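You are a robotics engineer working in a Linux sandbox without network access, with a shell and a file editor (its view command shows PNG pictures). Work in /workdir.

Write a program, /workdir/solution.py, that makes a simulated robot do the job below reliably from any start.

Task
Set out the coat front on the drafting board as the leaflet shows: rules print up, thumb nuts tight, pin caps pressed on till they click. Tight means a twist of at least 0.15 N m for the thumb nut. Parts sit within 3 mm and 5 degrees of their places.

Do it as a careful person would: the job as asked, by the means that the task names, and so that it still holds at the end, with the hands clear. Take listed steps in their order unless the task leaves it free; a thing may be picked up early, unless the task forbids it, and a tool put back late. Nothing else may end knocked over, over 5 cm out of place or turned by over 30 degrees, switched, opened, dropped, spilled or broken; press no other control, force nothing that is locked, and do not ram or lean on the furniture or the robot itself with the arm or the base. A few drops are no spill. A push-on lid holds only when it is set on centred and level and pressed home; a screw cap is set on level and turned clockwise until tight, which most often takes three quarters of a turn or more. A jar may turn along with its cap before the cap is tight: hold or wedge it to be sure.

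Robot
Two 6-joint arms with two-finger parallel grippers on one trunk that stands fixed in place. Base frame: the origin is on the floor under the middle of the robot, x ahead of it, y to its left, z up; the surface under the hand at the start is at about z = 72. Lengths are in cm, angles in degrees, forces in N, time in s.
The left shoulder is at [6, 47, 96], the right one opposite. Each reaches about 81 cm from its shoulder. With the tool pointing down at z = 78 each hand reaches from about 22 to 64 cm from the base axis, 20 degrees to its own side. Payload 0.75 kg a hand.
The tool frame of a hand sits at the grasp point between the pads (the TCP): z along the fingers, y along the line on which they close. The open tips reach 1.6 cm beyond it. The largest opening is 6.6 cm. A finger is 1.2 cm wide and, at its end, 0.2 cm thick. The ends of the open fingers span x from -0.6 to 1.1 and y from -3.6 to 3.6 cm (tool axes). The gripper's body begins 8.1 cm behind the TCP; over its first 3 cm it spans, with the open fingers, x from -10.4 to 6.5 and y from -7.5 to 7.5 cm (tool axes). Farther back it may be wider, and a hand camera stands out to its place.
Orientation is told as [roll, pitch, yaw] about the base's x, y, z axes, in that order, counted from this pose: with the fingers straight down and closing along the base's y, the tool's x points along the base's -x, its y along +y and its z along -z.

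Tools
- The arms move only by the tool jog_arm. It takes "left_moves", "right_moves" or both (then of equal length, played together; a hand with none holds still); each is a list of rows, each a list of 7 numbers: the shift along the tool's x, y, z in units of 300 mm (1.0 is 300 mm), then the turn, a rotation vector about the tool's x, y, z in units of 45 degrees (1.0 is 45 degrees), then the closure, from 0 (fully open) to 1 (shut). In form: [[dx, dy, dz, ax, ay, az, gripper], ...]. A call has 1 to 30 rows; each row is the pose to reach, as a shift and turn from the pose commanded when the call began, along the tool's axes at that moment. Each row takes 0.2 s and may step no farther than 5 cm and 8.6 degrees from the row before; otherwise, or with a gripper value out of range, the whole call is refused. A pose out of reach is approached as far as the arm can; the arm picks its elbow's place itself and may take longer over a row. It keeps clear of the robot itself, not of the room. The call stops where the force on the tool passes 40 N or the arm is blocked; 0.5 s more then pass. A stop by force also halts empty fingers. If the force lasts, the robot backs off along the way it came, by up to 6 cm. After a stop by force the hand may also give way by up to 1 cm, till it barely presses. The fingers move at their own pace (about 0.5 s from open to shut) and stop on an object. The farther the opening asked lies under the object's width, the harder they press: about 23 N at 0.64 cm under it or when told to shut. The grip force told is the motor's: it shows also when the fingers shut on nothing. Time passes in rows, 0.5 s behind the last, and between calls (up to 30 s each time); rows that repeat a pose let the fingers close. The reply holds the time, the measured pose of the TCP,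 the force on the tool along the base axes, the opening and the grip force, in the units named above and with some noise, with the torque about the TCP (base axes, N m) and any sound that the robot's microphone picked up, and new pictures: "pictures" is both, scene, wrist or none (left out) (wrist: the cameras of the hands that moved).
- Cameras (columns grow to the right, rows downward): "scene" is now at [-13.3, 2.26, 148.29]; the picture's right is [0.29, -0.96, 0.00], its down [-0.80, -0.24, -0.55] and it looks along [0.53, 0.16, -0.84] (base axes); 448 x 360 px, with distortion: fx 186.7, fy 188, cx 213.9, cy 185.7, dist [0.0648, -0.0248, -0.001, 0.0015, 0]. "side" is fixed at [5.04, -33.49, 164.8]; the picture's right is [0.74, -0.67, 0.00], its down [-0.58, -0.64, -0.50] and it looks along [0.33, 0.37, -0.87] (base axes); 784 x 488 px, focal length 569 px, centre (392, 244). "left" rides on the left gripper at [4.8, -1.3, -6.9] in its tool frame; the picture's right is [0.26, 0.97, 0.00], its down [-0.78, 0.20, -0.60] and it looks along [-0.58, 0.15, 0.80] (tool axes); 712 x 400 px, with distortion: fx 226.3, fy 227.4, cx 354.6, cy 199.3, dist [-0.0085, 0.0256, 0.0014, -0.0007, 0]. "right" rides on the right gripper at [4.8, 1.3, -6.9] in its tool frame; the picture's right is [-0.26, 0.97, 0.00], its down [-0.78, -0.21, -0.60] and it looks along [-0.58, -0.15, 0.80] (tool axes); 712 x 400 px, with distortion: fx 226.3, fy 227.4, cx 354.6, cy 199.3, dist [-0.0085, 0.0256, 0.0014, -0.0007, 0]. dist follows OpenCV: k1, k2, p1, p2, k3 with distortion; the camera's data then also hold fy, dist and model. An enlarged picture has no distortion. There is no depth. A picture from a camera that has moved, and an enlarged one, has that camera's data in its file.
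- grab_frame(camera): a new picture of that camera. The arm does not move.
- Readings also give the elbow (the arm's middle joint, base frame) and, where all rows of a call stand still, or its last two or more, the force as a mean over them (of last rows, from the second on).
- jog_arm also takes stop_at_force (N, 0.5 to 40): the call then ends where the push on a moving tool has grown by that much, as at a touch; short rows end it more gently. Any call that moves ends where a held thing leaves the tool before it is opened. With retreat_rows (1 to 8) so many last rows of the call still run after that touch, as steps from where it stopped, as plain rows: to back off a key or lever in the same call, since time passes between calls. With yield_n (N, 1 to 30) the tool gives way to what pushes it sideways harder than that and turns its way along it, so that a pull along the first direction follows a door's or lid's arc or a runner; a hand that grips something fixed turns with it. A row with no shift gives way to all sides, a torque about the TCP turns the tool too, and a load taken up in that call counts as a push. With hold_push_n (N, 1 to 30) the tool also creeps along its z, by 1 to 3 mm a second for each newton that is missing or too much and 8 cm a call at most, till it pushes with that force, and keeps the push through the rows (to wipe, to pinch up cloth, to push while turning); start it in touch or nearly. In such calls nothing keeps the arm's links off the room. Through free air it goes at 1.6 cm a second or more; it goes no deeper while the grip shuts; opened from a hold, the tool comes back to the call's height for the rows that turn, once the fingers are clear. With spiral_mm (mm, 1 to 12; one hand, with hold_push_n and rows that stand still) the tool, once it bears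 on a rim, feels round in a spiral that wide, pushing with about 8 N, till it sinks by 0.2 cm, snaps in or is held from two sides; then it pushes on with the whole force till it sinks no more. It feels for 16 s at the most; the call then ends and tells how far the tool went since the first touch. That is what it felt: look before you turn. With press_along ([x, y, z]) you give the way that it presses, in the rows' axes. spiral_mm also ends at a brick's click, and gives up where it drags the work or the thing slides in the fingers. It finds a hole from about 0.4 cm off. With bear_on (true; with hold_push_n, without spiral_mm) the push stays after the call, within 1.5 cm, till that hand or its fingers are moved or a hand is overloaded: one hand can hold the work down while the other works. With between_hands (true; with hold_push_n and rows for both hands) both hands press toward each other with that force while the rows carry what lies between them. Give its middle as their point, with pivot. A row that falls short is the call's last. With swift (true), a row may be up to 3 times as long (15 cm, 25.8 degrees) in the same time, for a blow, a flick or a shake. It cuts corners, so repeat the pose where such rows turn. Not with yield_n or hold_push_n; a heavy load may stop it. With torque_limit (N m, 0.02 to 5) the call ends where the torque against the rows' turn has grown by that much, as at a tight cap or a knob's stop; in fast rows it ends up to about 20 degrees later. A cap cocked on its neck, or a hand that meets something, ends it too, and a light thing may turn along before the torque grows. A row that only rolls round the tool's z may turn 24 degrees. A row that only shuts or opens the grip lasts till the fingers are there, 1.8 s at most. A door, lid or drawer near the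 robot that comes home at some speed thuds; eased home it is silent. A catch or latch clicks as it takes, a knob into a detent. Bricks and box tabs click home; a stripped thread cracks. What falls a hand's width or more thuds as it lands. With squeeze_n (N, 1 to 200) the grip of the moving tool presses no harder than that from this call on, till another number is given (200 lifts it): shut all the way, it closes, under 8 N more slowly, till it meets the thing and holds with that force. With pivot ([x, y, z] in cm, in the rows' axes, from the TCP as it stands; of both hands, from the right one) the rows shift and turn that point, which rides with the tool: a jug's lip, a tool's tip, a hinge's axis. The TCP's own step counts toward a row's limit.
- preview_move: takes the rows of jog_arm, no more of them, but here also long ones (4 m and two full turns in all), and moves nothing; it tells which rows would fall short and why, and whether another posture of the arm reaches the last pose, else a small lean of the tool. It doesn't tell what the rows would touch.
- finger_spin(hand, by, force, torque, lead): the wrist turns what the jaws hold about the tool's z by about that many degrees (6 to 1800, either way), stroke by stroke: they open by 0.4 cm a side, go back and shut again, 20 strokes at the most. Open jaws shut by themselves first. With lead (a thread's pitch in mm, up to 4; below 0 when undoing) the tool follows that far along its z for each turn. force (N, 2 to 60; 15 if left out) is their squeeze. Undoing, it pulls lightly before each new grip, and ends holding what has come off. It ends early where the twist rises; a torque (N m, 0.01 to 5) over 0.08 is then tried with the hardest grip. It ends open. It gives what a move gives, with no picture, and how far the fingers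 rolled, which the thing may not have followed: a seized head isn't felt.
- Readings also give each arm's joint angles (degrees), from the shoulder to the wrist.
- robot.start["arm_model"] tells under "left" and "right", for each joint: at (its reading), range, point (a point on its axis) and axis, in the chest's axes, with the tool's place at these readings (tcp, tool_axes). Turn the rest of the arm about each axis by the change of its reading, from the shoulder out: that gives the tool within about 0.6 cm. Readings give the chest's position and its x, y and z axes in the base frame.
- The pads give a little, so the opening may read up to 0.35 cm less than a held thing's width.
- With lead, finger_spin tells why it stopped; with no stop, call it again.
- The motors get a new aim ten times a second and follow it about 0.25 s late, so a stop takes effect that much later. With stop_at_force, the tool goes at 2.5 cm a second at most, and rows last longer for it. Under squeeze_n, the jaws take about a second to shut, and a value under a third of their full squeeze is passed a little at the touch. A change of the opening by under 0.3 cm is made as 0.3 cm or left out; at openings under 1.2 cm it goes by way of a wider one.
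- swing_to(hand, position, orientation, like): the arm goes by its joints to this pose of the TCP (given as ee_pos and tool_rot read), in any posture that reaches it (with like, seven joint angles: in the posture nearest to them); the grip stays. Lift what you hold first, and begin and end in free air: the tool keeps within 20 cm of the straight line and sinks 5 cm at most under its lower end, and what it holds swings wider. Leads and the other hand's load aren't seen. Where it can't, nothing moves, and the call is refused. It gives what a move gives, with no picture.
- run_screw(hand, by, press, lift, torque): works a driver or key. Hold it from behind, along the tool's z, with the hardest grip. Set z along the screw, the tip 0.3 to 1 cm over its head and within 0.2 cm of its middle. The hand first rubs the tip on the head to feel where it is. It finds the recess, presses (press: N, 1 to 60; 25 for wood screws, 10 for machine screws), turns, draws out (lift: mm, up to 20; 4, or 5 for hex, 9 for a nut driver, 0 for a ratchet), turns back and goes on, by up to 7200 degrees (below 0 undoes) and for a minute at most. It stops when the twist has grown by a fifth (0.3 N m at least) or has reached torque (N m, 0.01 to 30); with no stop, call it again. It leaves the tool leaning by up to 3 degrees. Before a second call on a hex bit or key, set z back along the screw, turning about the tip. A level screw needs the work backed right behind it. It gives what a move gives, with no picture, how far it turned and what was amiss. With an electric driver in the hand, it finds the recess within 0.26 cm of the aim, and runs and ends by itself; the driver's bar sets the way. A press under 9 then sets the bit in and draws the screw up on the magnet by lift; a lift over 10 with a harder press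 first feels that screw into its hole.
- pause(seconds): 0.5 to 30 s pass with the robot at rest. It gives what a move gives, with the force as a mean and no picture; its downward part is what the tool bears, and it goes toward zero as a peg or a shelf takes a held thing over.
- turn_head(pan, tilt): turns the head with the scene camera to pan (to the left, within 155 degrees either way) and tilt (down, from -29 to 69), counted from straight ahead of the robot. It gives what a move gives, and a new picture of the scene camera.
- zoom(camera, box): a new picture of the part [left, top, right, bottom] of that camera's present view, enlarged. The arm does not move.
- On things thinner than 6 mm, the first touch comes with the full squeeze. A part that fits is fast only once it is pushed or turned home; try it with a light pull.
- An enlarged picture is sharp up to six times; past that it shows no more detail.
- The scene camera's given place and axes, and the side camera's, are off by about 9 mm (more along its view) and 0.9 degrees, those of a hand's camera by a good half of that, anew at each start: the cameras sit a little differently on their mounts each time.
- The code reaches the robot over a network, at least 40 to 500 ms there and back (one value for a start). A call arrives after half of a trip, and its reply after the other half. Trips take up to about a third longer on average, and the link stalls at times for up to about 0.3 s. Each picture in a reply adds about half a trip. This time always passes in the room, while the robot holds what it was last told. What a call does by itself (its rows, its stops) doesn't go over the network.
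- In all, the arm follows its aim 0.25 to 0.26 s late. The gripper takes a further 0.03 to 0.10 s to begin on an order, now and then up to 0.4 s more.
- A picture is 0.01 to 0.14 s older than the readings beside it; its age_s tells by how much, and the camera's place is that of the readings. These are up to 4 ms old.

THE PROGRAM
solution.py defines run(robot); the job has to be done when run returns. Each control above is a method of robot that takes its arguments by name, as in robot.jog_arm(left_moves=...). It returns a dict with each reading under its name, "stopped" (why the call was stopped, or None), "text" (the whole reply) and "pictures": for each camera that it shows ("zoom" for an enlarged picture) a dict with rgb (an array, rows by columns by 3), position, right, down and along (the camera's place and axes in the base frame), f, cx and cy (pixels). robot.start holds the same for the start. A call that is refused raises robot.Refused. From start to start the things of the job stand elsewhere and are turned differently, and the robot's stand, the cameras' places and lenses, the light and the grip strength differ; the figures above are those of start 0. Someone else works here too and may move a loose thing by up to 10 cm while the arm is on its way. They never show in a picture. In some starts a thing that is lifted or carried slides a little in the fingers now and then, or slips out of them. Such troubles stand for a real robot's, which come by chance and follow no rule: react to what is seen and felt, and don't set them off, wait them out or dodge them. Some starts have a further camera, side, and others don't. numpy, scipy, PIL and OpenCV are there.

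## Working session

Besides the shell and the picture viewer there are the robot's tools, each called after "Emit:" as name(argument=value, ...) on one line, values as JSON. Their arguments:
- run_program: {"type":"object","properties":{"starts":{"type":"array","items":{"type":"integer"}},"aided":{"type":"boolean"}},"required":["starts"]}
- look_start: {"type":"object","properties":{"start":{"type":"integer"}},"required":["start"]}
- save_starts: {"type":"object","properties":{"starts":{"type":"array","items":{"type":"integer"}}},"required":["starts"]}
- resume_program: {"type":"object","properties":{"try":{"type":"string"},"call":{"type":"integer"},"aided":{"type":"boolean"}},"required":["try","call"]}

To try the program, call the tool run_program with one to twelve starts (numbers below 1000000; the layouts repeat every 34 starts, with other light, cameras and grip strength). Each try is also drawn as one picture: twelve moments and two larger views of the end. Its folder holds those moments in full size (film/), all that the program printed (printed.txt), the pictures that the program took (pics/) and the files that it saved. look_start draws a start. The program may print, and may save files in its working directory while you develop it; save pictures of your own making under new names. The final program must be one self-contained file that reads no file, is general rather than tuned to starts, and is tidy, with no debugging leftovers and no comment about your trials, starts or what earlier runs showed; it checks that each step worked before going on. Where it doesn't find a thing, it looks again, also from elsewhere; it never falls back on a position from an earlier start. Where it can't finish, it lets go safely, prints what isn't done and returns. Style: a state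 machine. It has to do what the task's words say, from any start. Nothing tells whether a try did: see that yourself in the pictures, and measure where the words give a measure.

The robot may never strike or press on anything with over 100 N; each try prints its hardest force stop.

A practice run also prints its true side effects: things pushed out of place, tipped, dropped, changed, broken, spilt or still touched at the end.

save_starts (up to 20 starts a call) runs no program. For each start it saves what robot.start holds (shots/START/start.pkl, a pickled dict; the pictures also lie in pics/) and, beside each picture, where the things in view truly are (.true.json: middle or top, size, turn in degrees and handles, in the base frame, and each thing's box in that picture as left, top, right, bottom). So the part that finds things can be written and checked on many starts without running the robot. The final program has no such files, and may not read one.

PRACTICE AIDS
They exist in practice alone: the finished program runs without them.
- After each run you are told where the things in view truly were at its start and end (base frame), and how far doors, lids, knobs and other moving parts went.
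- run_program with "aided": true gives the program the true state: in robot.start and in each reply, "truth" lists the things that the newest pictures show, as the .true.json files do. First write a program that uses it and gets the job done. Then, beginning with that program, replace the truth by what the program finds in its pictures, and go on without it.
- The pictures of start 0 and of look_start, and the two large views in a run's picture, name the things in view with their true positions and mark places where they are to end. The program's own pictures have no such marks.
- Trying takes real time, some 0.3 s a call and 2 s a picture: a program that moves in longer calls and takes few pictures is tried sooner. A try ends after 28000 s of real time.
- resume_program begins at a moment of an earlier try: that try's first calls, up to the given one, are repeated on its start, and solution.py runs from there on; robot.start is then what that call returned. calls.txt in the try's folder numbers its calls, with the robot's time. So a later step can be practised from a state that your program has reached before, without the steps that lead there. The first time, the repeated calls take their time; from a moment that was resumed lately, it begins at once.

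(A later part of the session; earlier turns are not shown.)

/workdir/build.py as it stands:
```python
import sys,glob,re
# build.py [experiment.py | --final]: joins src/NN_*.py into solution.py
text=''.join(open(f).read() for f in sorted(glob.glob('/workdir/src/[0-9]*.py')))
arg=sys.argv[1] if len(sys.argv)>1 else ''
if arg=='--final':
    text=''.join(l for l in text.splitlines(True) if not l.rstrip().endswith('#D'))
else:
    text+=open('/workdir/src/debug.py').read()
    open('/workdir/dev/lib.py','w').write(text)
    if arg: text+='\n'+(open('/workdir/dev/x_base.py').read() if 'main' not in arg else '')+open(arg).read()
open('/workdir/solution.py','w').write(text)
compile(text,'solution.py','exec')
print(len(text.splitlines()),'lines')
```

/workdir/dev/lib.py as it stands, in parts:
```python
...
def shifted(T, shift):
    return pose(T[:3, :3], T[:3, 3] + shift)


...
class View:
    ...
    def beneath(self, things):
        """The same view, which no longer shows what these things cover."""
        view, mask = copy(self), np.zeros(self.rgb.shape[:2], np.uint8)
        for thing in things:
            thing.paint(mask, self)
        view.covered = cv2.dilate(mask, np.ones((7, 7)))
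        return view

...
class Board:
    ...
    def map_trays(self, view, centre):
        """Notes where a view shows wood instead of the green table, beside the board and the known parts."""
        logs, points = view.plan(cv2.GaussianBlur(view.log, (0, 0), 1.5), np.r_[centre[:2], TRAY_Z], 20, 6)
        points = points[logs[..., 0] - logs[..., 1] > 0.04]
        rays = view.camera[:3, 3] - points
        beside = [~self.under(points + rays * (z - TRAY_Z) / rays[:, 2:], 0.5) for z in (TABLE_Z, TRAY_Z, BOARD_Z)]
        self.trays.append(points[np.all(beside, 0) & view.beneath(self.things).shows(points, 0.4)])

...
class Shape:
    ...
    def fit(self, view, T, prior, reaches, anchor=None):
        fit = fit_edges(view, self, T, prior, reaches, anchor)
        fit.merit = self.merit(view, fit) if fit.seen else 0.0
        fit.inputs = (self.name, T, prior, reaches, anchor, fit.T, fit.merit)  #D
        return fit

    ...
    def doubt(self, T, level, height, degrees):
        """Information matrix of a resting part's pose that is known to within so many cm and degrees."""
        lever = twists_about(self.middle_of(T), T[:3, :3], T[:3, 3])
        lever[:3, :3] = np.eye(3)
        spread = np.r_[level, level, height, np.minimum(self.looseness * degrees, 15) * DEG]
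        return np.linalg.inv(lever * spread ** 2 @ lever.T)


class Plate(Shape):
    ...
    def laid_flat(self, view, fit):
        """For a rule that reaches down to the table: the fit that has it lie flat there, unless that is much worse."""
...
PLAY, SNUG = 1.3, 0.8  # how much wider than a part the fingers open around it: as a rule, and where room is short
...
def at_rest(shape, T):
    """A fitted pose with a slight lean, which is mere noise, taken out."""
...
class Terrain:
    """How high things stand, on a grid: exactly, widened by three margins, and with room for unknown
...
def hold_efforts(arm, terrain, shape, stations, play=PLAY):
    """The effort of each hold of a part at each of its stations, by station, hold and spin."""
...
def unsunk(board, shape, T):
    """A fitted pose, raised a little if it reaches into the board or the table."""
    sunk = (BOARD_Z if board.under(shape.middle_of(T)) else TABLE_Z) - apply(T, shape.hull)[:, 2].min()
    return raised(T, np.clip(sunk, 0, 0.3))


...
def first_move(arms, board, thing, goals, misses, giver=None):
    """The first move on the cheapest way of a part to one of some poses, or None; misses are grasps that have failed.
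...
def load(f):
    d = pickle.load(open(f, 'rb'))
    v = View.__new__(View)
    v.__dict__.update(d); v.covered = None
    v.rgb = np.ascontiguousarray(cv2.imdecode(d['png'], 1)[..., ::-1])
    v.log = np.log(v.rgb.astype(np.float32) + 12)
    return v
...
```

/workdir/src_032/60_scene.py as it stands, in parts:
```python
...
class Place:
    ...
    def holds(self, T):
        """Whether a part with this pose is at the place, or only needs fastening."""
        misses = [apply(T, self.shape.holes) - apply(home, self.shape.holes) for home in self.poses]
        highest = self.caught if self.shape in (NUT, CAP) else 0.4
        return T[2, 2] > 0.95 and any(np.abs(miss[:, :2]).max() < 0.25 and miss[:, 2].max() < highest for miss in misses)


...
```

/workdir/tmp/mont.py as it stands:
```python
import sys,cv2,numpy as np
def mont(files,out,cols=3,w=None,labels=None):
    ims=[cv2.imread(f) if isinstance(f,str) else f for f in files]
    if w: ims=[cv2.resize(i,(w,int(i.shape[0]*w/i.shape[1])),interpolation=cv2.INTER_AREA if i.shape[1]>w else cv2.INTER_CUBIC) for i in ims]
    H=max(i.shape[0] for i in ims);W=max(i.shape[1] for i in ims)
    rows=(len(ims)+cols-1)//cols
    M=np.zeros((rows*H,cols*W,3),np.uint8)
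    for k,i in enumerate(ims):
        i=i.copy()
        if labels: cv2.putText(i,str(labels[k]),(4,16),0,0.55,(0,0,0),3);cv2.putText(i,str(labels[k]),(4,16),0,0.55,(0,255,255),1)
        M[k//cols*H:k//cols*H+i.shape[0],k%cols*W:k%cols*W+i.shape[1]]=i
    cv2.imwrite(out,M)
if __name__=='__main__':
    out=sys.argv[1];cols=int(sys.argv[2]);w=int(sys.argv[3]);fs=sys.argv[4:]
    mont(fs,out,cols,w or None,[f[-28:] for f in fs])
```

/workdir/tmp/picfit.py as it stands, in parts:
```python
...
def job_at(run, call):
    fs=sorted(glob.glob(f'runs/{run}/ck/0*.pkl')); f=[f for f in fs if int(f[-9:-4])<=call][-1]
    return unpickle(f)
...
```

```bash
cd /workdir; sed -n 431,846p src/80_job.py
```

```text
            try:
                self.state, self.mishaps_in_a_row = getattr(self, self.state.name.lower())(), 0
            except Exception:
                log('!! MISHAP', traceback.format_exc().splitlines()[-1]); isinstance(sys.exc_info()[1], Mishap) or log('!! CRASH', traceback.format_exc())  #D
                self.mishaps_in_a_row += 1
                if self.state is not State.FINISH:
                    self.state = self.setback(State.RECOVER)
                elif self.mishaps_in_a_row > 3:
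                    self.state = State.REPORT

    def setback(self, state):
        """Counts a setback and goes on with state, unless there have been too many."""
        log('!! SETBACK in', self.state.name, self.place and self.place.shape.name, '->', state.name)  #D
        self.setbacks[self.place] += 1
        return state if self.setbacks[self.place] < PATIENCE else State.FINISH

    def prepare(self):
        """Finds the board, and calibrates both arms against it."""
        for arm in self.hands.arms:
            arm.swing(self.hands.rest_pose(arm))
        if self.board.T is None and not find_board(self.robot, self.board):
            return State.FINISH
        for arm in self.hands.arms:
            calibrated = calibrate(arm)
            arm.move(raised(arm.tool, 8), self.hands.rest_pose(arm))
            if not calibrated:
                return self.setback(State.PREPARE)
        self.places, self.home = leaflet(self.board, self.hands.arms), self.board.T[:3, 3]
        self.place = self.places[0]
        self.draws = 5 * any(stretch(self.hands.arms, place) > FULL_STRETCH for place in self.places)
        return State.SEARCH

    def loose(self, shape):
        return [thing for thing in self.things if thing.shape.kind is shape and not thing.place]

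    def missing(self):
        lacking = Counter(place.shape for place in self.places)
        lacking.subtract(thing.shape.kind for thing in self.things if thing.quality >= SURE)
        return [shape for shape, count in lacking.items() if count > 0]

    def lookouts(self):
        """Points to look at, from how far, and along which heading: first where a part was lost, then all over."""
        x, y = self.board.T[:2, 3]
        first = [(x, y + step, 23, 0.0) for step in (25, 37, -25, -37, -49, 48)]
        closer = [(x + dx, y + dy, 19, None) for dx, dy in grid([-13, 0, 13], np.arange(-54, 55, 12))]
        if self.lost_at is None:
            return first + sorted(closer, key=lambda spot: abs(spot[1] - y + 36))
        around = [(*self.lost_at[:2], 20, lengthwise) for lengthwise in (0.0, np.pi / 2)]
        return around + sorted(first + closer, key=lambda spot: np.linalg.norm(self.lost_at[:2] - spot[:2]))

    def search(self):
        """Looks over the table till every part is found."""
        for x, y, distance, lengthwise in self.lookouts():
            if not self.missing():
                break
            point = np.array([x, y, BOARD_Z])
            view = self.hands.view_of(point, distance, lengthwise)
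            if view:
                log(keep(view, 'search'), 'search', point, [shape.name for shape in self.missing()])  #D
                self.hands.scan(view, point, self.missing())
        self.lost_at, missing = None, self.missing()
        self.forget(lambda thing: thing.quality < SURE and thing.shape.kind not in missing)
        if self.loose(self.place.shape):
            return State.CHOOSE
        self.setbacks[self.place] += PATIENCE // 2
        return self.setback(State.SEARCH)

    def forget(self, is_doubtful):
        self.things[:] = [thing for thing in self.things if thing.place or not is_doubtful(thing)]

    def lose(self, thing):
        self.things.remove(thing)
        self.lost_at = thing.middle

    def draw_closer(self):
        """Draws a board that stands too far off a little way toward the robot."""
        board = self.board.T
        axis, left = board[:3, np.abs(board[0, :2]).argmax()], DRAW - np.linalg.norm(board[:3, 3] - self.home)
        self.draws = (self.draws - 1) * (left > 0.5)
        if not self.draws:
            return State.CHOOSE
        self.hands.draw_board(-np.sign(axis[0]) * axis * left)
        return State.DRAW_CLOSER

    def choose(self):
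        """Picks the next place and a part for it. All nuts are run down before any is tightened."""
        waiting = [place for place in self.detours + self.places if not place.done and not place.given_up]
        finished = {NUT, CAP, PEG} - {place.shape for place in waiting} - self.inspected
        if self.draws:
            return State.DRAW_CLOSER
        if finished:
            self.inspected |= finished
            return State.INSPECT
        if not waiting:
            return State.FINISH
        place = min((place for place in waiting if place.shape is waiting[0].shape), key=lambda place: place.settled and place.shape is NUT)
        if place is not self.place:
            self.place, self.misses = place, []
            self.hands.listen_anew()
        self.thing = next((thing for thing in self.things if thing.place is place), None)
        if self.thing:
            return State.CHECK
        if place.blocker():
            return State.UNCOVER
        if not self.loose(place.shape) or (self.lost_at is not None and self.missing()):
            return State.SEARCH

        def reluctance(thing):
            stands_high = thing.middle[2] > BOARD_Z + 0.6
            return np.linalg.norm(thing.middle - place.T[:3, 3]) + 50 * (thing.quality < SURE) - 25 * stands_high

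        self.thing, self.lost_at = min(self.loose(place.shape), key=reluctance), None
        return State.LOCATE if isinstance(place.shape, Plate) or self.thing.quality < 0.85 or place.move else State.PLAN

    def locate(self):
        """Takes a close look at the part, which may be at its place after all."""
        thing, shape = self.thing, self.thing.shape
        view = self.hands.study(shape, thing.T)
        if not view:
            return State.PLAN
        fit = shape.best_fit(view, thing.T, shape.doubt(thing.T, 0.5, 0.7, 3), 8, (10, 5, 3, 2))
        if isinstance(shape, Round):
            fit = self.hands.examine(view, shape, fit)
        else:
            fit = shape.slid(view, fit) if shape.straight else fit
            if shape.on_table(fit.T):
                fit = shape.laid_flat(view.beneath([self.board]), fit)
            shape, fit = self.hands.upper_face(view, shape, fit)
        log(keep(view, 'locate', fit), shape.name, 'locate %.2f %.2f' % (fit.merit, fit.in_sight), fit.T[:3, 3], tw(twist_between(thing.T, fit.T)))  #D
        if fit.merit < 0.55:
            self.lose(thing)
            self.hands.scan(view, thing.middle, [shape.kind])
            return self.setback(State.CHOOSE)
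        thing.shape, thing.T, thing.quality = shape, at_rest(shape, fit.T), 1.0
        thing.play = SNUG if isinstance(shape, Plate) and shape.on_table(thing.T) else PLAY
        if thing.play == SNUG:
            self.board.map_trays(view, thing.middle)
        if self.place.move and self.place.gap(fit.T) < self.place.highest and not thing.print_down:
            thing.place = self.place
            return self.fastening()
        return State.PLAN

    def plan(self):
        """Decides on the part's next move."""
        arms, thing = self.hands.arms, self.thing
        goals = meeting_poses(arms, self.board, thing) if thing.print_down else self.place.poses
        self.move = first_move(arms, self.board, thing, goals, self.misses)
        if self.move: log('plan', self.move.arm.name, 'final' if self.move.final else 'transfer', self.move.target[:3, 3], 'tilts', [lean(T @ self.move.hold) for T in (self.move.source, self.move.target)], 'hold', self.move.hold[:3, 3], 'sweep', round(self.move.sweep / DEG), np.array(first_move.note))  #D
        hemmed_in = thing.play == SNUG and len(self.misses) > 1
        return State.PICK if self.move and not hemmed_in else State.MAKE_ROOM

    def make_room(self):
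        """Slides a rule to where it can be taken. Failing that, what seems to be in the way is doubted."""
        thing, self.misses = self.thing, []
        way = way_out(self.hands.arms, self.board, thing) if isinstance(thing.shape, Plate) else None
        if way is None:
            self.forget(lambda other: other is not thing and other.quality < 0.85 and thing.covers(other.middle, 5))
            self.board.trays.clear()
            self.setbacks[self.place] += PATIENCE // 4
        else:
            self.hands.slide(thing, way)
        return self.setback(State.LOCATE)

    def pick(self):
        """Looks at the part once more from just above it, and takes it."""
        thing, shape, (arm, source, hold, *_) = self.thing, self.thing.shape, self.move
        grasp = source @ hold
        back = UP - grasp[:3, 2]
        arm.set_opening(shape.width + PLAY + 0.6)
        self.hands.travel(arm, shifted(grasp, 3.2 * back / np.linalg.norm(back)), dwell=1, pictures='wrist')
        prior = shape.doubt(thing.T, 0.35, 0.25, 2 if abs(thing.T[2, 2]) > 0.99 else 5)
        view = arm.look()
        if thing.play == SNUG:
            view, prior = view.beneath([self.board]), shape.doubt(thing.T, 0.25, 0.08, 0.8)
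        fit = self.hands.refit(view, shape, thing.T, prior, (12, 6, 3, 2), either_way=True)
        if fit.merit < 0.45:
            return self.missed(grasp, State.LOCATE)
        thing.T, marks = at_rest(shape, fit.T), np.vstack([shape.middle, shape.holes])
        if np.linalg.norm(apply(thing.T, marks) - apply(source, marks), axis=1).max() > 0.8:
            return self.setback(State.PLAN)
        source = spun(thing.T, source) if isinstance(shape, Round) else thing.T
        grasp, self.move = source @ hold, self.move._replace(source=source)
        self.origins.setdefault(shape.kind, source)
        arm.set_opening(shape.width + thing.play)
        short = self.hands.reach_down(grasp)
        taken = short < shape.leeway + 0.06 * min(len(self.misses), 4) and self.hands.take(thing, raised(grasp, short))
        self.hands.withdraw()
        if not taken:
            return self.missed(grasp, State.LOCATE)
        return State.TURN_OVER if thing.print_down and self.move.final else State.CARRY

    def missed(self, grasp, state):
        self.misses.append(grasp)
        return self.setback(state)

    def target(self):
        """Where the held part is to go; a round one is turned so that the hand comes there as planned."""
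        T = self.board.T @ self.move.target
        return spun(T, T @ self.move.hold @ inv(self.arm.hold)) if isinstance(self.thing.shape, Round) else T

    def turn_back(self):
        """Makes the place where the held part came from its target."""
        self.move = self.move._replace(target=inv(self.board.T) @ self.move.source, final=False)

    def turn_over(self):
        """Holds a rule that lay print down upright, for the other hand to take it from the front and put it down."""
        giver, thing, meeting = self.arm, self.thing, self.target()
        self.turn_back()
        self.hands.travel(giver, meeting @ giver.hold, dwell=1, pictures='wrist')
        self.hands.check_hold()
        thing.T = giver.held
        thing.change_face()
        try:
            move = first_move(self.hands.arms, self.board, thing, self.place.poses, [], giver)
            if move: log('plan', move.arm.name, move.target[:3, 3], 'tilts', [lean(T @ move.hold) for T in (move.source, move.target)], 'hold', move.hold[:3, 3], np.array(first_move.note))  #D
            if move and self.hands.hand_over(move.arm, move.hold):
                self.move = move._replace(source=self.board.T @ move.target)
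        finally:
            if giver.load:
                thing.change_face()
        return self.missed(self.move.source @ self.move.hold, State.CARRY)

    def carry(self):
        """Brings the part over its target, and sees how it sits in the fingers."""
        self.move = self.move._replace(final=self.move.final and self.place in self.places)
        height = self.place.entry + 1.0 if self.move.final else 1.5
        self.hands.travel(self.arm, raised(self.target(), height) @ self.arm.hold, dwell=1, pictures='wrist')
        seen = self.hands.check_hold()
        if not self.move.final:
            return State.SET_DOWN
        if seen:
            return State.INSERT
        self.turn_back()
        return self.missed(self.move.source @ self.move.hold, State.CARRY)

    def set_down(self):
        """Puts the part down where it can be taken with another hold."""
        target = self.target()
        self.hands.put_down(target)
        self.thing.T = target
        if self.place in self.detours and self.place.gap(target) < 0.5:
            self.place.done = True
            return State.CHOOSE
        if self.misses and isinstance(self.thing.shape, Plate):
            return self.setback(State.INSPECT)
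        return self.setback(State.LOCATE if self.misses or abs(target[2, 2]) < 0.9 else State.PLAN)

    def insert(self):
        """Lowers the part onto its pins or into its hole, and lets go of it when it is seen to be there.
        Where the camera judges a rule worst, along its length, the aim is varied as long as no pin is caught."""
        arm, place, shape = self.arm, self.place, self.thing.shape
        away = -np.r_[arm.tool[:2, 0], 0] / np.linalg.norm(arm.tool[:2, 0])
        shifts = [0, 0, 0.35, -0.35, 0.65, 0] if isinstance(shape, Plate) else [0] * 6
        for attempt in range(6):
            arm.settle(raised(self.target(), place.entry + 0.35) @ arm.hold, 0.15, 0.7, 2)
            arm.wait(pictures='wrist')
            self.hands.check_hold()
            heights = np.r_[place.entry + 0.2, np.arange(place.entry - 0.1, -0.4, -0.3)]
            self.hands.lower(shifted(self.target(), shifts[0] * away), heights, place.entry + 0.1)
            seen = self.hands.check_hold()
            miss = apply(arm.held, shape.holes) - apply(self.target(), shape.holes)
            off, heights = np.linalg.norm(miss[:, :2], axis=1).max(), miss[:, 2]
            log('  INSERT', shape.name, attempt, seen, 'shift', shifts[0], 'off %.2f height %.2f of %.2f' % (off, heights.max(), place.caught), miss[:, 2])  #D
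            if ((seen or attempt) and off < place.margin and heights.max() < place.caught) or (shape is CAP and self.hands.clicked):
                return self.let_go()
            arm.move(raised(arm.tool, max(0.3, place.entry + 0.6 - heights.min())), pace=1.0, touching=True)
            if attempt and heights.max() > place.entry + 1.2:
                break
            shifts = shifts[int(heights.min() > place.caught):]
        self.turn_back()
        return self.missed(self.move.source @ self.move.hold, State.CARRY)

    def let_go(self):
        """The part has reached its place; a nut stays in the fingers to be screwed on."""
        thing = self.thing
        self.place.receive(thing, self.move)
        if thing.shape is NUT:
            thing.T = self.arm.held
            return State.RUN_DOWN
        thing.T = self.board.T @ self.move.target
        self.hands.loosen()
        self.hands.withdraw()
        return {CAP: State.PRESS, PEG: State.CHECK}.get(thing.shape, State.INSPECT)

    def fastening(self):
        """The state that follows when the part is at its place."""
        place = self.place
        if place.shape is NUT:
            return State.TIGHTEN if place.settled else State.RUN_DOWN
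        place.done = place.settled = place.shape is not CAP
        return State.CHOOSE if place.done else State.PRESS

    def check(self):
        """Looks whether the part, which the hand has left, is at its place; a rule that may hang is pressed down."""
        place, thing, shape = self.place, self.thing, self.thing.shape
        threaded = shape is NUT and thing.T[2, 3] < place.T[2, 3] + 0.5
        view = None if threaded else self.hands.study(shape, thing.T)
        if not view:
            return self.fastening()
        if isinstance(shape, Plate) and place.settled:
            return self.fastening() if self.hands.bears_out(view, thing) else self.displaced()
        fit = self.hands.refit(view, shape, thing.T, shape.doubt(thing.T, 0.15, 0.3, 1.5), either_way=True)
        gap, self.seen_at = place.gap(fit.T) if fit.merit > (0.35 if isinstance(shape, Plate) else 0.5) else np.inf, fit.T
        log('CHECK', shape.name, '%.2f' % fit.merit, ((apply(fit.T, shape.holes) - apply(thing.T, shape.holes)) * 10).ravel())  #D
        if isinstance(shape, Plate) and gap < np.inf and place.presses < 5:
            if gap > 0.2:
                highest = max(apply(inv(self.board.T) @ fit.T, shape.holes), key=lambda hole: hole[2])
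                place.may_hang_on.append(min(PINS, key=lambda pin: np.linalg.norm(highest[:2] - pin)))
            if place.may_hang_on:
                return State.PRESS
        return self.fastening() if gap < place.highest or (place.settled and shape is NUT) else self.displaced()

    def displaced(self):
        """The part isn't at its place, and counts as loose again."""
        self.thing.place = None
        return self.setback(State.CHOOSE if self.place.blocker() else State.LOCATE)

    def inspect(self):
        """Looks over the whole board. Rules and pegs that don't show where they were put are to be checked again."""
        view = self.hands.view_of(self.board.T[:3, 3], 21, heading(self.board.T[:2, 0]))
        if view: log(keep(view, 'inspect'), 'inspect')  #D
        for thing in self.things:
            if thing.place and thing.place.done and thing.shape is PEG:
                thing.place.done = thing is self.thing
            elif thing.place and thing.place.done and isinstance(thing.shape, Plate) and view:
                thing.place.done = self.hands.bears_out(view, thing)
        return State.CHOOSE

    def uncover(self):
        """Sends a rule that lies over the place back to where it was found. What is screwed or clicked on has to stay."""
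        blocker = self.place.blocker()
        if isinstance(blocker.shape, Plate):
            origin = inv(self.board.T) @ self.origins[blocker.shape]
            self.detours.append(Place(self.board, blocker.shape, *origin[:3, 3], heading(origin[:2, 0])))
            blocker.place.done, blocker.place = False, None
        else:
            self.place.given_up = True
        return self.setback(State.CHOOSE)

    def run_down(self):
        """Screws the nut on till it nearly touches the rule."""
        height, stuck = self.hands.screw(self.thing, 0.15)
        if height > 0.15 and not stuck:
            return self.setback(State.CHECK)
        if height > 0.5:
            self.thing.place, self.move = None, self.place.move._replace(source=self.thing.T)
            return self.setback(State.PICK)
        self.place.settled = True
        return State.CHOOSE

    def tighten(self):
        """Turns the nut on till it withstands the twist."""
        height, stuck = self.hands.screw(self.thing, -np.inf)
        self.place.done = stuck and height < 0.35
        return State.CHOOSE if self.place.done else self.setback(State.TIGHTEN)

    def press(self):
        """Presses a cap on till it clicks, or a rule down beside a pin, and feels whether it is down."""
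        place, thing, shape = self.place, self.thing, self.thing.shape
        top = place.T[2, 3] + shape.height
        if shape is CAP:
            if not self.hands.clicked:
                self.hands.press(thing, apply(place.T, [UP * (CAP.height + 0.1)]), (10, 6, 4, 4, 3, 3, 3, 3, 3, 3), top - 0.8)
            place.done = self.hands.clicked
            return State.CHOOSE if place.done else self.setback(State.CHECK)
        place.presses += 1
        pin, points = place.may_hang_on[-1], apply(self.seen_at, np.c_[shape.spine, np.full(len(shape.spine), shape.height)])
        apart = np.linalg.norm(points - apply(self.board.T, np.r_[pin, 0]), axis=1)
        gap = self.hands.press(thing, points[np.argsort(apart)[:4]], (4, 4, 2), top + SEATED) - top
        log('  TOUCH', shape.name, pin, '%.2f' % gap)  #D
        if gap < SEATED:
            place.may_hang_on = [other for other in place.may_hang_on if other != pin]
        return State.CHECK

    def recover(self):
        """After a mishap: lets go of a part that is stuck or gone, backs off, and takes up the work again."""
        arm, thing = self.arm, self.thing
        if not self.places:
            return State.PREPARE
        if self.move:
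            self.misses.append(self.move.source @ self.move.hold)
        if arm.load and (thing.place or self.mishaps_in_a_row > 1 or arm.opening < thing.shape.width - 1.0
                         or np.linalg.norm(arm.held[:3, 3] - self.move.source[:3, 3]) < 1.5):
            self.hands.loosen()
            if not thing.place:
                self.lose(thing)
        arm.move(raised(arm.tool, 4), pace=2.0, touching=True)
        arm.swing(arm.told)
        return State.CARRY if arm.load else State.INSPECT

    def finish(self):
        """Puts back what is still in the hand, and takes the hands clear."""
        arm = self.arm
        if arm and arm.load and not self.thing.place and self.mishaps_in_a_row < 2:
            self.turn_back()
            self.hands.travel(arm, raised(self.target(), 1.5) @ arm.hold)
            self.hands.put_down(self.target())
        if arm and arm.load:
            self.hands.loosen()
        self.hands.park()
        return State.REPORT

    def report(self):
        undone = Counter(place.shape.name for place in self.places if not place.done)
        if not self.places:
            print('Nothing is done: the drafting board could not be made out.')
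        elif undone:
            print('Not done:', ', '.join(f'{count} x {name}' for name, count in undone.items()))
        else:
            print('The coat front is set out.')
        return State.END


def run(robot):
    return debug_run(robot)  #D
    Job(robot).run()
```

```bash
cd /workdir; cat tmp/fl1.py; cat src/30_board.py; cat src/60_scene.py
```

```text
import sys,time; sys.path[:0]=['tmp']
from picfit import *
import lib
from mont import mont
ims=[]
for run,call,vf in (("048_start6",280,"0072"),("048_start6",280,"0076"),("048_start52",105,"0042")):
    job=job_at(run,call); th=job.thing; job.board.trays.clear(); th.play=SNUG; v=load(glob.glob(f'runs/{run}/v/{vf}*')[0]); arms=job.hands.arms; th.T=at_rest(th.shape,th.shape.laid_flat(v.beneath([job.board]),th.shape.fit(v,v.inputs[0][5],th.shape.doubt(th.T,.5,.7,3),(2,))).T)
    t=time.time(); job.board.map_trays(v,th.middle); print(th.shape.name,th.middle,len(job.board.trays[0]),time.time()-t)
    print('direct',first_move(arms,job.board,th,job.place.poses,[]) and first_move.note)
    t=time.time(); way=way_out(arms,job.board,th); print(way,time.time()-t)
    T=Terrain(job.board,without=th); im=cv2.cvtColor(np.clip((T.exact-72)*90,0,255).astype(np.uint8),cv2.COLOR_GRAY2BGR)
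    for w,c in ((0*UP,(0,0,255)),(way,(0,255,0))):
        if w is not None: cv2.polylines(im,[T.cells(apply(th.T,np.c_[th.shape.outline,np.zeros(4)])+w)[:,::-1].copy()],True,c)
    c=T.cells(th.middle); ims.append(cv2.resize(im[c[0]-120:c[0]+120,c[1]-120:c[1]+120],None,fx=2.5,fy=2.5,interpolation=0))
    if way is None: continue
    th.T=shifted(th.T,way); th.shape=th.shape.other
    t=time.time(); g=meeting_poses(arms,job.board,th); print(len(g),time.time()-t)
    m=first_move(arms,job.board,th,g,[]); print(time.time()-t,m.arm.name,m.final,first_move.note)
    W=job.board.T@m.target; print(W, [lean(X@m.hold) for X in (m.source,W)], m.arm.calibration.joints(W@m.hold)/DEG)
    if m.final:
        m.arm.q=m.arm.calibration.joints(W@m.hold); th.T=W; th.change_face()
        n=first_move(arms,job.board,th,job.place.poses,[],m.arm); print(n.arm.name,n.final,first_move.note,n.hold[:3,3],m.hold[:3,3],n.arm.calibration.joints(th.T@n.hold)/DEG, n.target[:3,3])
mont(ims,"tmp/m1.png",3,None,list("abc"))


# ----------------------------------------------------------------------------
# The drafting board. Its frame: middle of the top face, x toward TOP, y toward the labels
# ----------------------------------------------------------------------------

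TABLE_Z, TRAY_Z, BOARD_Z = 72.0, 72.8, 74.0
BOARD_SIZE = (34.0, 24.0)
TOP, CHEST, WAIST, POCKET, SIDE, FRONT = 13.5, 2.1, -7.1, -12.5, 6.5, -6.5
PINS = {(TOP, SIDE): 2.3, (TOP, -0.4): 2.3, (TOP, FRONT): 1.8, (CHEST, SIDE): 2.3, (CHEST, FRONT): 1.8,
        (WAIST, SIDE): 1.8, (WAIST, FRONT): 2.3, (POCKET, SIDE): 1.8, (POCKET, FRONT): 1.8}
PIN_WIDTH = 0.6
STUDS = [pin for pin in PINS if pin[0] in (TOP, POCKET) and pin[1] in (SIDE, FRONT)]
BUTTONHOLES = [(-2.5, -9.8), (-8.8, -9.8)]
PRINTED = ([[(x, -8.5), (x, 9.0)] for x in (TOP, CHEST, WAIST, POCKET)]
           + [[(-16.0, y), (15.5, y)] for y in (SIDE, FRONT)] + [[(WAIST, FRONT), (TOP, -0.4)]])
LABEL = ((WAIST, 10.4), 4.4, 1.8)


class Board:
    """The board's printed lines, its outline and the rules laid on it, as an edge model."""
    LINE, RIM, PATCH, RULE = range(4)

    def __init__(self, things):
        self.T, self.things, self.found_at, self.trays, self.adrift = None, things, [], [], False
        groups = ([(polyline(line, 0.4), self.LINE) for line in PRINTED]
                  + [(polyline(rectangle((0, 0), *BOARD_SIZE), 0.6, True), self.RIM)]
                  + [(polyline(rectangle(*LABEL), 0.4, True), self.PATCH)]
                  + [(polyline(circle(hole, 0.45, 10), 1, True), self.PATCH) for hole in BUTTONHOLES])
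        samples = np.vstack([group for group, _ in groups])
        kinds = np.concatenate([np.full(len(group), kind) for group, kind in groups])
        free = np.linalg.norm(samples[:, None, :2] - np.array(list(PINS)), axis=2).min(1) > 0.9
        self.samples, self.kinds = samples[free], kinds[free]

    def corners(self):
        return apply(self.T, np.c_[rectangle((0, 0), *BOARD_SIZE), np.zeros(4)])

    def under(self, point, margin=0.0):
        return (np.abs(apply(inv(self.T), point)[..., :2]) < np.array(BOARD_SIZE) / 2 + margin).all(-1)

    def ground(self, point):
        """About how high the surface is on which a part at a point lies: the board with its rules, or a tray."""
        return BOARD_Z + 0.15 if self.under(point) else TRAY_Z

    def map_trays(self, view, centre):
        """Notes where a view shows wood instead of the green table, beside the board and the known parts."""
        logs, points = view.plan(cv2.GaussianBlur(view.log, (0, 0), 1.5), np.r_[centre[:2], TRAY_Z], 20, 6)
        points = points[logs[..., 0] - logs[..., 1] > 0.04]
        rays = view.camera[:3, 3] - points
        beside = [~self.under(points + rays * (z - TRAY_Z) / rays[:, 2:], 0.5) for z in (TABLE_Z, TRAY_Z, BOARD_Z)]
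        self.trays.append(points[np.all(beside, 0) & view.beneath(self.things).shows(points, 0.4)])

    def paint(self, mask, view):
        fill(mask, view.project(apply(self.T, self.samples[self.kinds == self.RIM, :3])))

    def image(self, view):
        return view.log

    def edges(self, view, T):
        hidden, groups = np.zeros(view.rgb.shape[:2], np.uint8), []

        def add(rows, kinds):
            u = view.project(apply(T, rows[:, :3])).astype(int)
            keep = cv2.dilate(hidden, np.ones((9, 9)))[u[:, 1], u[:, 0]] == 0
            groups.append((rows[keep], kinds[keep]))

        for k in np.argsort([-thing.T[2, 3] for thing in self.things]):
            thing = self.things[k]
            local = inv(self.T) @ thing.T
            if thing.place and thing.place.done and isinstance(thing.shape, Plate):
                points, along, outward, kinds = thing.shape.edges(view, T @ local)
                rows = np.c_[apply(local, points), along @ local[:3, :3].T, outward @ local[:3, :3].T]
                rows = rows[kinds == Plate.OUTLINE][::2]
                add(rows, np.full(len(rows), self.RULE + k))
            if self.under(thing.middle, thing.shape.radius + 3):
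                thing.shape.paint(hidden, view, T @ local)
        seen = view.shows(apply(T, self.samples[:, :3]), 0.3)
        add(self.samples[seen], self.kinds[seen])
        rows, kinds = (np.concatenate(column) for column in zip(*groups))
        return rows[:, :3], rows[:, 3:6], rows[:, 6:], kinds

    def score(self, profiles, at, kinds, scale):
        rows, red = np.arange(len(profiles))[:, None], profiles[..., 0]
        smooth, total = cv2.blur(red, (3, 1)), np.cumsum(red, 1)
        wide = np.clip(np.round(0.16 * scale + 3), 3, 10).astype(int)[:, None]
        core = np.maximum(wide // 2 - 1, 1)
        middle = (total[rows, at + core] - total[rows, at - core - 1]) / (2 * core + 1)
        left, right = smooth[rows, at - wide], smooth[rows, at + wide]
        line = (left + right) / 2 - middle - 0.3 * np.abs(left - right)
        level = np.exp(smooth)
        step = (level[:, at - 2] - level[:, at + 2]) / np.maximum(level[:, at - 6], level[:, at + 6])
        score = np.choose(kinds[:, None], [line, step, -step], mode='clip')
        strength = np.clip((score - 0.05) / 0.2, 0, 1)
        for kind in np.unique(kinds[kinds >= self.RULE]):
            own, shape = kinds == kind, self.things[kind - self.RULE].shape
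            score[own], strength[own] = shape.score(profiles[own], at, np.full(own.sum(), shape.OUTLINE), scale[own])
        return score, strength

    def follow(self, view):
        """Fits the board in a view; if it has been pushed or slid (adrift), it is moved with all that lies on it."""
        fit = fit_edges(view, self, self.T, stiffness(0.5, 1.0), (6, 3, 2))
        if fit.seen > 100 and fit.share < 0.65:
            for guess in [self.T] + self.guesses(view, self.T[:3, 3], 31)[:2]:
                other = fit_edges(view, self, guess, stiffness(1, 1), (16, 8, 4, 2))
                if other.agreeing > max(100, 1.3 * fit.agreeing) and other.share > 0.65:
                    fit = other
            log('!! board doubted', fit.seen, fit.agreeing, tw(twist_between(self.T, fit.T)))  #D
        T = flat(*fit.T[:2, 3], BOARD_Z, heading(fit.T[:2, 0]))
        moved = np.abs(apply(T @ inv(self.T), self.corners()) - self.corners()).max()
        doubt = 0.2 + 0.02 * np.linalg.norm(view.camera[:3, 3] - T[:3, 3])
        if fit.agreeing > 100 and fit.share > 0.65 and (moved > doubt or self.adrift):
            log('!! BOARD MOVED', fit.seen, fit.agreeing, tw(twist_between(self.T, fit.T)))  #D
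            self.move_to(T)
            self.adrift = False
        return fit

    def move_to(self, T):
        for thing in self.things:
            if self.under(thing.middle):
                thing.T = T @ inv(self.T) @ thing.T
        self.T = T

    def guesses(self, view, centre, half):
        """Poses of the board in the square around centre, by matching its drawing; best first."""
        scale = 3
        plan, points = view.plan(cv2.GaussianBlur(view.log[..., 0], (0, 0), 0.7), centre, half, scale)
        plan = np.clip(cv2.GaussianBlur(plan - cv2.medianBlur(plan, 5), (0, 0), 1), -0.1, 0.02)
        ink = self.samples[self.kinds == self.LINE, :2]
        found, size = [], 19 * scale
        for yaw in np.arange(0, 360, 3) * DEG:
            drawing = np.zeros((2 * size + 1, 2 * size + 1), np.float32)
            spots = np.round(ink @ rot(2, yaw)[:2, :2].T * scale).astype(int) + size
            drawing[spots[:, 0], spots[:, 1]] = -1
            match = cv2.matchTemplate(plan, cv2.GaussianBlur(drawing, (0, 0), 1), cv2.TM_CCOEFF_NORMED)
            row, column = np.unravel_index(match.argmax(), match.shape)
            found.append((match.max(), flat(*points[row + size, column + size], yaw)))
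        return [T for _, T in sorted(found, key=lambda entry: -entry[0])]


# ----------------------------------------------------------------------------
# The scene: where the parts are, where they belong, and what stands in the way
# ----------------------------------------------------------------------------

STAND = (18.0, 84.0)  # x and z of the front edge of the robot's own stand
PLAY, SNUG = 1.3, 0.8  # how much wider than a part the fingers open around it: as a rule, and where room is short


def opposite(T):
    """The pose of a rule as its other face has it."""
    return T @ pose(rot(0, np.pi), Plate.height * UP)


class Thing:
    """A part that has been seen; place is set once it has been put there."""

    def __init__(self, shape, T, quality=1.0):
        self.shape, self.T, self.quality, self.place, self.play = shape, T, quality, None, PLAY

    @property
    def middle(self):
        return self.shape.middle_of(self.T)

    @property
    def print_down(self):
        return self.shape is not self.shape.kind

    def change_face(self):
        """Describes a rule, which stays where it is, by its other face."""
        self.shape, self.T = self.shape.other, opposite(self.T)

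    def paint(self, mask, view):
        self.shape.paint(mask, view, self.T)

    def covers(self, point, margin):
        return np.linalg.norm(apply(self.T, self.shape.surface[::3])[:, :2] - point[:2], axis=1).min() < margin


class Place:
    """Where a part belongs. So far above that it first meets its pins or its hole (entry), is held by all of them
    (caught), and may be when let go (highest); margin is how far aside it may then seem."""

    def __init__(self, board, shape, x, y, z, yaw=0.0):
        self.board, self.shape, self.on_board = board, shape, flat(x, y, z, yaw)
        self.move, self.presses, self.may_hang_on = None, 0, []
        self.settled = self.done = self.given_up = False
        holes = apply(self.on_board, shape.holes)[:, :2]
        self.pins = {pin for pin in PINS if np.linalg.norm(holes - pin, axis=1).min() < 0.1}
        tips = [PINS[pin] for pin in self.pins]
        self.entry = max(tips, default=0) - z
        self.caught = {NUT: 0.72, CAP: 0.55, PEG: 0.22}.get(shape, min(tips, default=0) - z - 0.45)
        self.highest = self.caught if shape in (NUT, CAP) else 0.4
        self.margin = {NUT: 0.13, CAP: 0.3, PEG: 0.3}.get(shape, 0.8)

    @property
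    def T(self):
        return self.board.T @ self.on_board

    @property
    def poses(self):
        return [self.T] + [self.T @ flat(0, 0, 0, np.pi)] * (isinstance(self.shape, Plate) and self.shape.reversible)

    def receive(self, thing, move):
        """Notes that a part has been put here. The uppermost rule on a stud can hang on it by less than a picture shows."""
        thing.place, self.move, self.presses, self.settled = self, move, 0, False
        self.may_hang_on = [pin for pin in STUDS if pin in self.pins and PINS[pin] - self.on_board[2, 3] < 1.4]

    def things_above(self):
        """The placed parts that lie higher, the uppermost first."""
        higher = [thing for thing in self.board.things if thing.place and thing.place.on_board[2, 3] > self.on_board[2, 3] + 0.25]
        return sorted(higher, key=lambda thing: -thing.place.on_board[2, 3])

    def blocker(self):
        """The part that has to come off first for this place's pins to be free, if there is one."""
        return next((thing.place.blocker() or thing for thing in self.things_above() if thing.place.pins & self.pins), None)

    def gap(self, T):
        """How far above the place the highest hole of a part with this pose is; inf if the part isn't in line with it."""
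        misses = [apply(T, self.shape.holes) - apply(home, self.shape.holes) for home in self.poses]
        return min((miss[:, 2].max() for miss in misses if T[2, 2] > 0.95 and np.abs(miss[:, :2]).max() < 0.25), default=np.inf)


def stretch(arms, place):
    """How far a place is from the nearer shoulder, seen from above."""
    return min(np.linalg.norm((place.T[:3, 3] - apply(arm.calibration.base(), arm.shoulder))[:2]) for arm in arms)


def leaflet(board, arms):
    """The places of all parts in the leaflet's order; within a step, the one farthest away comes first."""
    lapel = np.array([[WAIST, FRONT], [TOP, -0.4]])
    steps = [[(LONG, 0.5, y, 0) for y in (SIDE, FRONT)],
             [(CHEST_RULE, CHEST, 0, 0.5, np.pi / 2), (TOP_RULE, TOP, 0, 0.5, np.pi / 2)],
             [(POCKET_RULE, POCKET, 0, 0.5, np.pi / 2), (WAIST_RULE, WAIST, 0, 0.5, np.pi / 2)],
             [(LAPEL, *lapel.mean(0), 1.0, heading(lapel[1] - lapel[0]))],
             [(ARMHOLE, (CHEST + TOP) / 2, SIDE, 1.0)],
             [(NUT, *pin, PINS[pin] - 0.8) for pin in STUDS],
             [(CAP, *pin, PINS[pin] - 0.8) for pin in PINS if pin not in STUDS],
             [(PEG, *hole, -PEG.base) for hole in BUTTONHOLES]]
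    return [place for step in steps
            for place in sorted((Place(board, *entry) for entry in step), key=lambda place: -stretch(arms, place))]


def at_rest(shape, T):
    """A fitted pose with a slight lean, which is mere noise, taken out."""
    axis = T[:3, 2]
    if abs(axis[2]) < np.cos((1.5 if isinstance(shape, Plate) else 12) * DEG):
        return T
    R = turn(np.cross(axis, np.sign(axis[2]) * UP)) @ T[:3, :3]
    return pose(R, shape.middle_of(T) - R @ shape.middle)


class Terrain:
    """How high things stand, on a grid: exactly, widened by three margins, and with room for unknown
    things around the parts and the board; and where the table between the trays and the board is bare."""
    CELL, CORNER, SIZE = 0.2, np.array([0.0, -75.0]), (450, 800)

    def __init__(self, board, without=None):
        self.exact = np.full(self.SIZE, TABLE_Z, np.float32)
        corners = board.corners()
        cv2.fillPoly(self.exact, [self.cells(corners)[:, ::-1].copy()], BOARD_Z)
        clouds = [apply(thing.T, thing.shape.surface) for thing in board.things if thing is not without]
        clouds += [apply(board.T, grid([-0.2, 0, 0.2], [-0.2, 0, 0.2], [height]) + (*pin, 0)) for pin, height in PINS.items()]
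        for cloud in clouds + board.trays:
            np.maximum.at(self.exact, tuple(self.cells(cloud).T), cloud[:, 2])
        x, y = (self.CORNER[k] + np.indices(self.SIZE)[k] * self.CELL for k in (0, 1))
        behind = (x - corners[:, 0].max() - 7.5) * (np.abs(y - board.T[1, 3]) < 24)
        self.exact = np.maximum(self.exact, TABLE_Z + np.minimum(2 * behind, 36), dtype=np.float32)  # the leaflet
        self.tight, self.narrow, self.wide = map(self.widened, (0.2, 0.4, 1.4))
        self.roomy = np.maximum(self.wide, BOARD_Z)
        known, used = np.zeros(self.SIZE, np.uint8), np.zeros(self.SIZE, np.uint8)
        lain_on = self.cells(np.vstack(board.found_at + [board.T[:3, 3]]))
        used[tuple(lain_on.T)] = 1
        cv2.fillConvexPoly(known, cv2.convexHull(np.vstack([lain_on, self.cells(np.vstack(clouds + [corners]))])[:, ::-1].copy()), 1)
        beyond, from_trays = (cv2.distanceTransform(1 - mask, cv2.DIST_L2, 3) * self.CELL for mask in (known, used))
        self.bare = (beyond == 0) & (from_trays > 5.5) & (self.wide == TABLE_Z)
        self.unknown = np.maximum(self.roomy, TABLE_Z + np.minimum(2.5 * (beyond - 3), 11))
        self.unknown[x < STAND[0] + 2.5] = STAND[1]

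    def cells(self, points):
        return np.clip(np.rint((points[..., :2] - self.CORNER) / self.CELL).astype(np.int32), 0, np.int32(self.SIZE) - 1)

    def widened(self, margin):
        size = 2 * round(margin / self.CELL) + 1
        return cv2.dilate(self.exact, cv2.getStructuringElement(cv2.MORPH_ELLIPSE, (size, size)))

    def heights(self, layer, points):
        cells = self.cells(points)
        return layer[cells[..., 0], cells[..., 1]]

    def gap(self, layer, points):
        """How far each set of points keeps above a layer."""
        return (points[..., 2] - self.heights(layer, points)).min(-1)
```

```bash
cd /workdir; python3 build.py; timeout 300 python3 tmp/fl1.py 2>&1 | tail -60
```

```text
2535 lines
  flat 0.89 -> 0.95 sunk 0.59 [-3.4  -0.34  1.96  0.02 -2.77 -0.51]
lapel rule [39.33 35.06 72.23] 8586 0.05084705352783203
direct None
way out 200 [1.29 1.29 1.3  1.3  1.32] [ 5.5  -0.25  0.  ]
[ 5.5  -0.25  0.  ] 1.7112059593200684
40 1.1632263660430908
4.128727912902832 left False (np.float64(14.816053415133892), np.float64(3.4570248613553662), np.float64(1.2455061786961816), np.float64(10.113522375082344))
[[ 0.3  -0.95  0.   39.08]
 [ 0.95  0.3   0.   19.9 ]
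 [ 0.    0.    1.   74.  ]
 [ 0.    0.    0.    1.  ]] [5, 5] [-28.89  32.01 107.34   6.18  42.39  74.  ]
  flat 0.61 -> 0.93 sunk 0.59 [ 3.4   0.45  7.15  0.12 -0.19 -0.06]
lapel rule [37.26 34.96 72.22] 7020 0.039835453033447266
direct None
way out 200 [1.38 1.39 1.41 1.42 1.43] [-0.75  0.    0.  ]
[-0.75  0.    0.  ] 1.5826032161712646
40 1.0453073978424072
4.24205756187439 left False (np.float64(14.501118449575632), np.float64(2.8041629332986764), np.float64(1.7398671712774192), np.float64(9.957088344999537))
[[ 0.84  0.54  0.   41.97]
 [-0.54  0.84  0.   28.79]
 [ 0.    0.    1.   74.  ]
 [ 0.    0.    0.    1.  ]] [10, 10] [-24.03  24.68 123.57   0.93  42.19   7.77]
  flat 0.92 -> 0.90 sunk 0.00 [-0.16 -0.16  0.47 -0.06 -0.37 -0.13]
chest rule [41.12 -5.73 72.23] 4326 0.031049489974975586
direct None
way out 200 [2.02 2.1  2.1  2.1  2.11] [-7.  0.  0.]
[-7.  0.  0.] 2.652620792388916
40 1.1022462844848633
5.182825565338135 right False (np.float64(12.118315161082478), np.float64(1.679618872371968), np.float64(0.7822317478970642), np.float64(9.656464540813445))
[[ 0.7  -0.71  0.   35.82]
 [ 0.71  0.7   0.    8.  ]
 [ 0.    0.    1.   74.  ]
 [ 0.    0.    0.    1.  ]] [0, 0] [60.77 55.71 58.45  3.93 68.31 19.37]
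```

```bash
cd /workdir; cat > tmp/fl4.py <<'E'
import sys,time; sys.path[:0]=['tmp']
from picfit import *
import lib
run,call,vf="048_start6",280,"0076"
job=job_at(run,call); th=job.thing; job.board.trays.clear(); th.play=SNUG; v=load(glob.glob(f'runs/{run}/v/{vf}*')[0]); arms=job.hands.arms; th.T=at_rest(th.shape,th.shape.laid_flat(v.beneath([job.board]),th.shape.fit(v,v.inputs[0][5],th.shape.doubt(th.T,.5,.7,3),(2,))).T)
job.board.map_trays(v,th.middle)
T=Terrain(job.board,without=th)
for dx in (1,0.5,0,-0.25,-0.5,-0.75,-1,-2):
    X=shifted(unsunk(job.board,th.shape,th.T),np.array([dx,0,0]))
    for play in (PLAY,SNUG):
        c=np.array([hold_efforts(a,T,th.shape,X[None],play) for a in arms])
        print(dx,play,np.isfinite(c).sum(),c.min(), th.shape.holds[np.unravel_index(c.argmin(),c.shape)[2],0][:3,3])
    old=th.T; th.T=X; print('   ',first_move(arms,job.board,th,job.place.poses,[]) and first_move.note); th.T=old
E
timeout 500 python3 tmp/fl4.py 2>&1 | tail -40
```

```text
  flat 0.61 -> 0.93 sunk 0.59 [ 3.4   0.45  7.15  0.12 -0.19 -0.06]
1 1.3 0 inf [-9.08  0.    1.17]
1 0.8 0 inf [-9.08  0.    1.17]
    None
0.5 1.3 0 inf [-9.08  0.    1.17]
0.5 0.8 0 inf [-9.08  0.    1.17]
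    None
0 1.3 0 inf [-9.08  0.    1.17]
0 0.8 0 inf [-9.08  0.    1.17]
    None
-0.25 1.3 1 14.299224367438791 [-10.19   0.     1.55]
-0.25 0.8 1 14.299224367438791 [-10.19   0.     1.55]
    (np.float64(18.379742989978684), np.float64(15.839529728549925), np.float64(2.540213261428758), np.float64(0.0))
-0.5 1.3 4 6.429197584908241 [-10.19   0.     1.55]
-0.5 0.8 4 6.429197584908241 [-10.19   0.     1.55]
    (np.float64(10.509716207448133), np.float64(7.969502946019375), np.float64(2.540213261428758), np.float64(0.0))
-0.75 1.3 4 1.2638575721875427 [-9.91  0.    1.57]
-0.75 0.8 4 1.2638575721875427 [-9.91  0.    1.57]
    (np.float64(5.443248049895084), np.float64(2.8041629332986764), np.float64(2.6390851165964078), np.float64(0.0))
-1 1.3 5 1.2745971751831116 [-9.91  0.    1.57]
-1 0.8 5 1.2745971751831116 [-9.91  0.    1.57]
    (np.float64(5.453987652890653), np.float64(2.8149025362942455), np.float64(2.6390851165964078), np.float64(0.0))
-2 1.3 4 6.408194521244593 [-8.68  0.    1.55]
-2 0.8 4 6.408194521244593 [-8.68  0.    1.55]
    (np.float64(9.662554347781638), np.float64(7.540384891426019), np.float64(2.122169456355619), np.float64(0.0))
```

```bash
cd /workdir; python3 build.py dev/u_main.py
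```

```text
2598 lines
```

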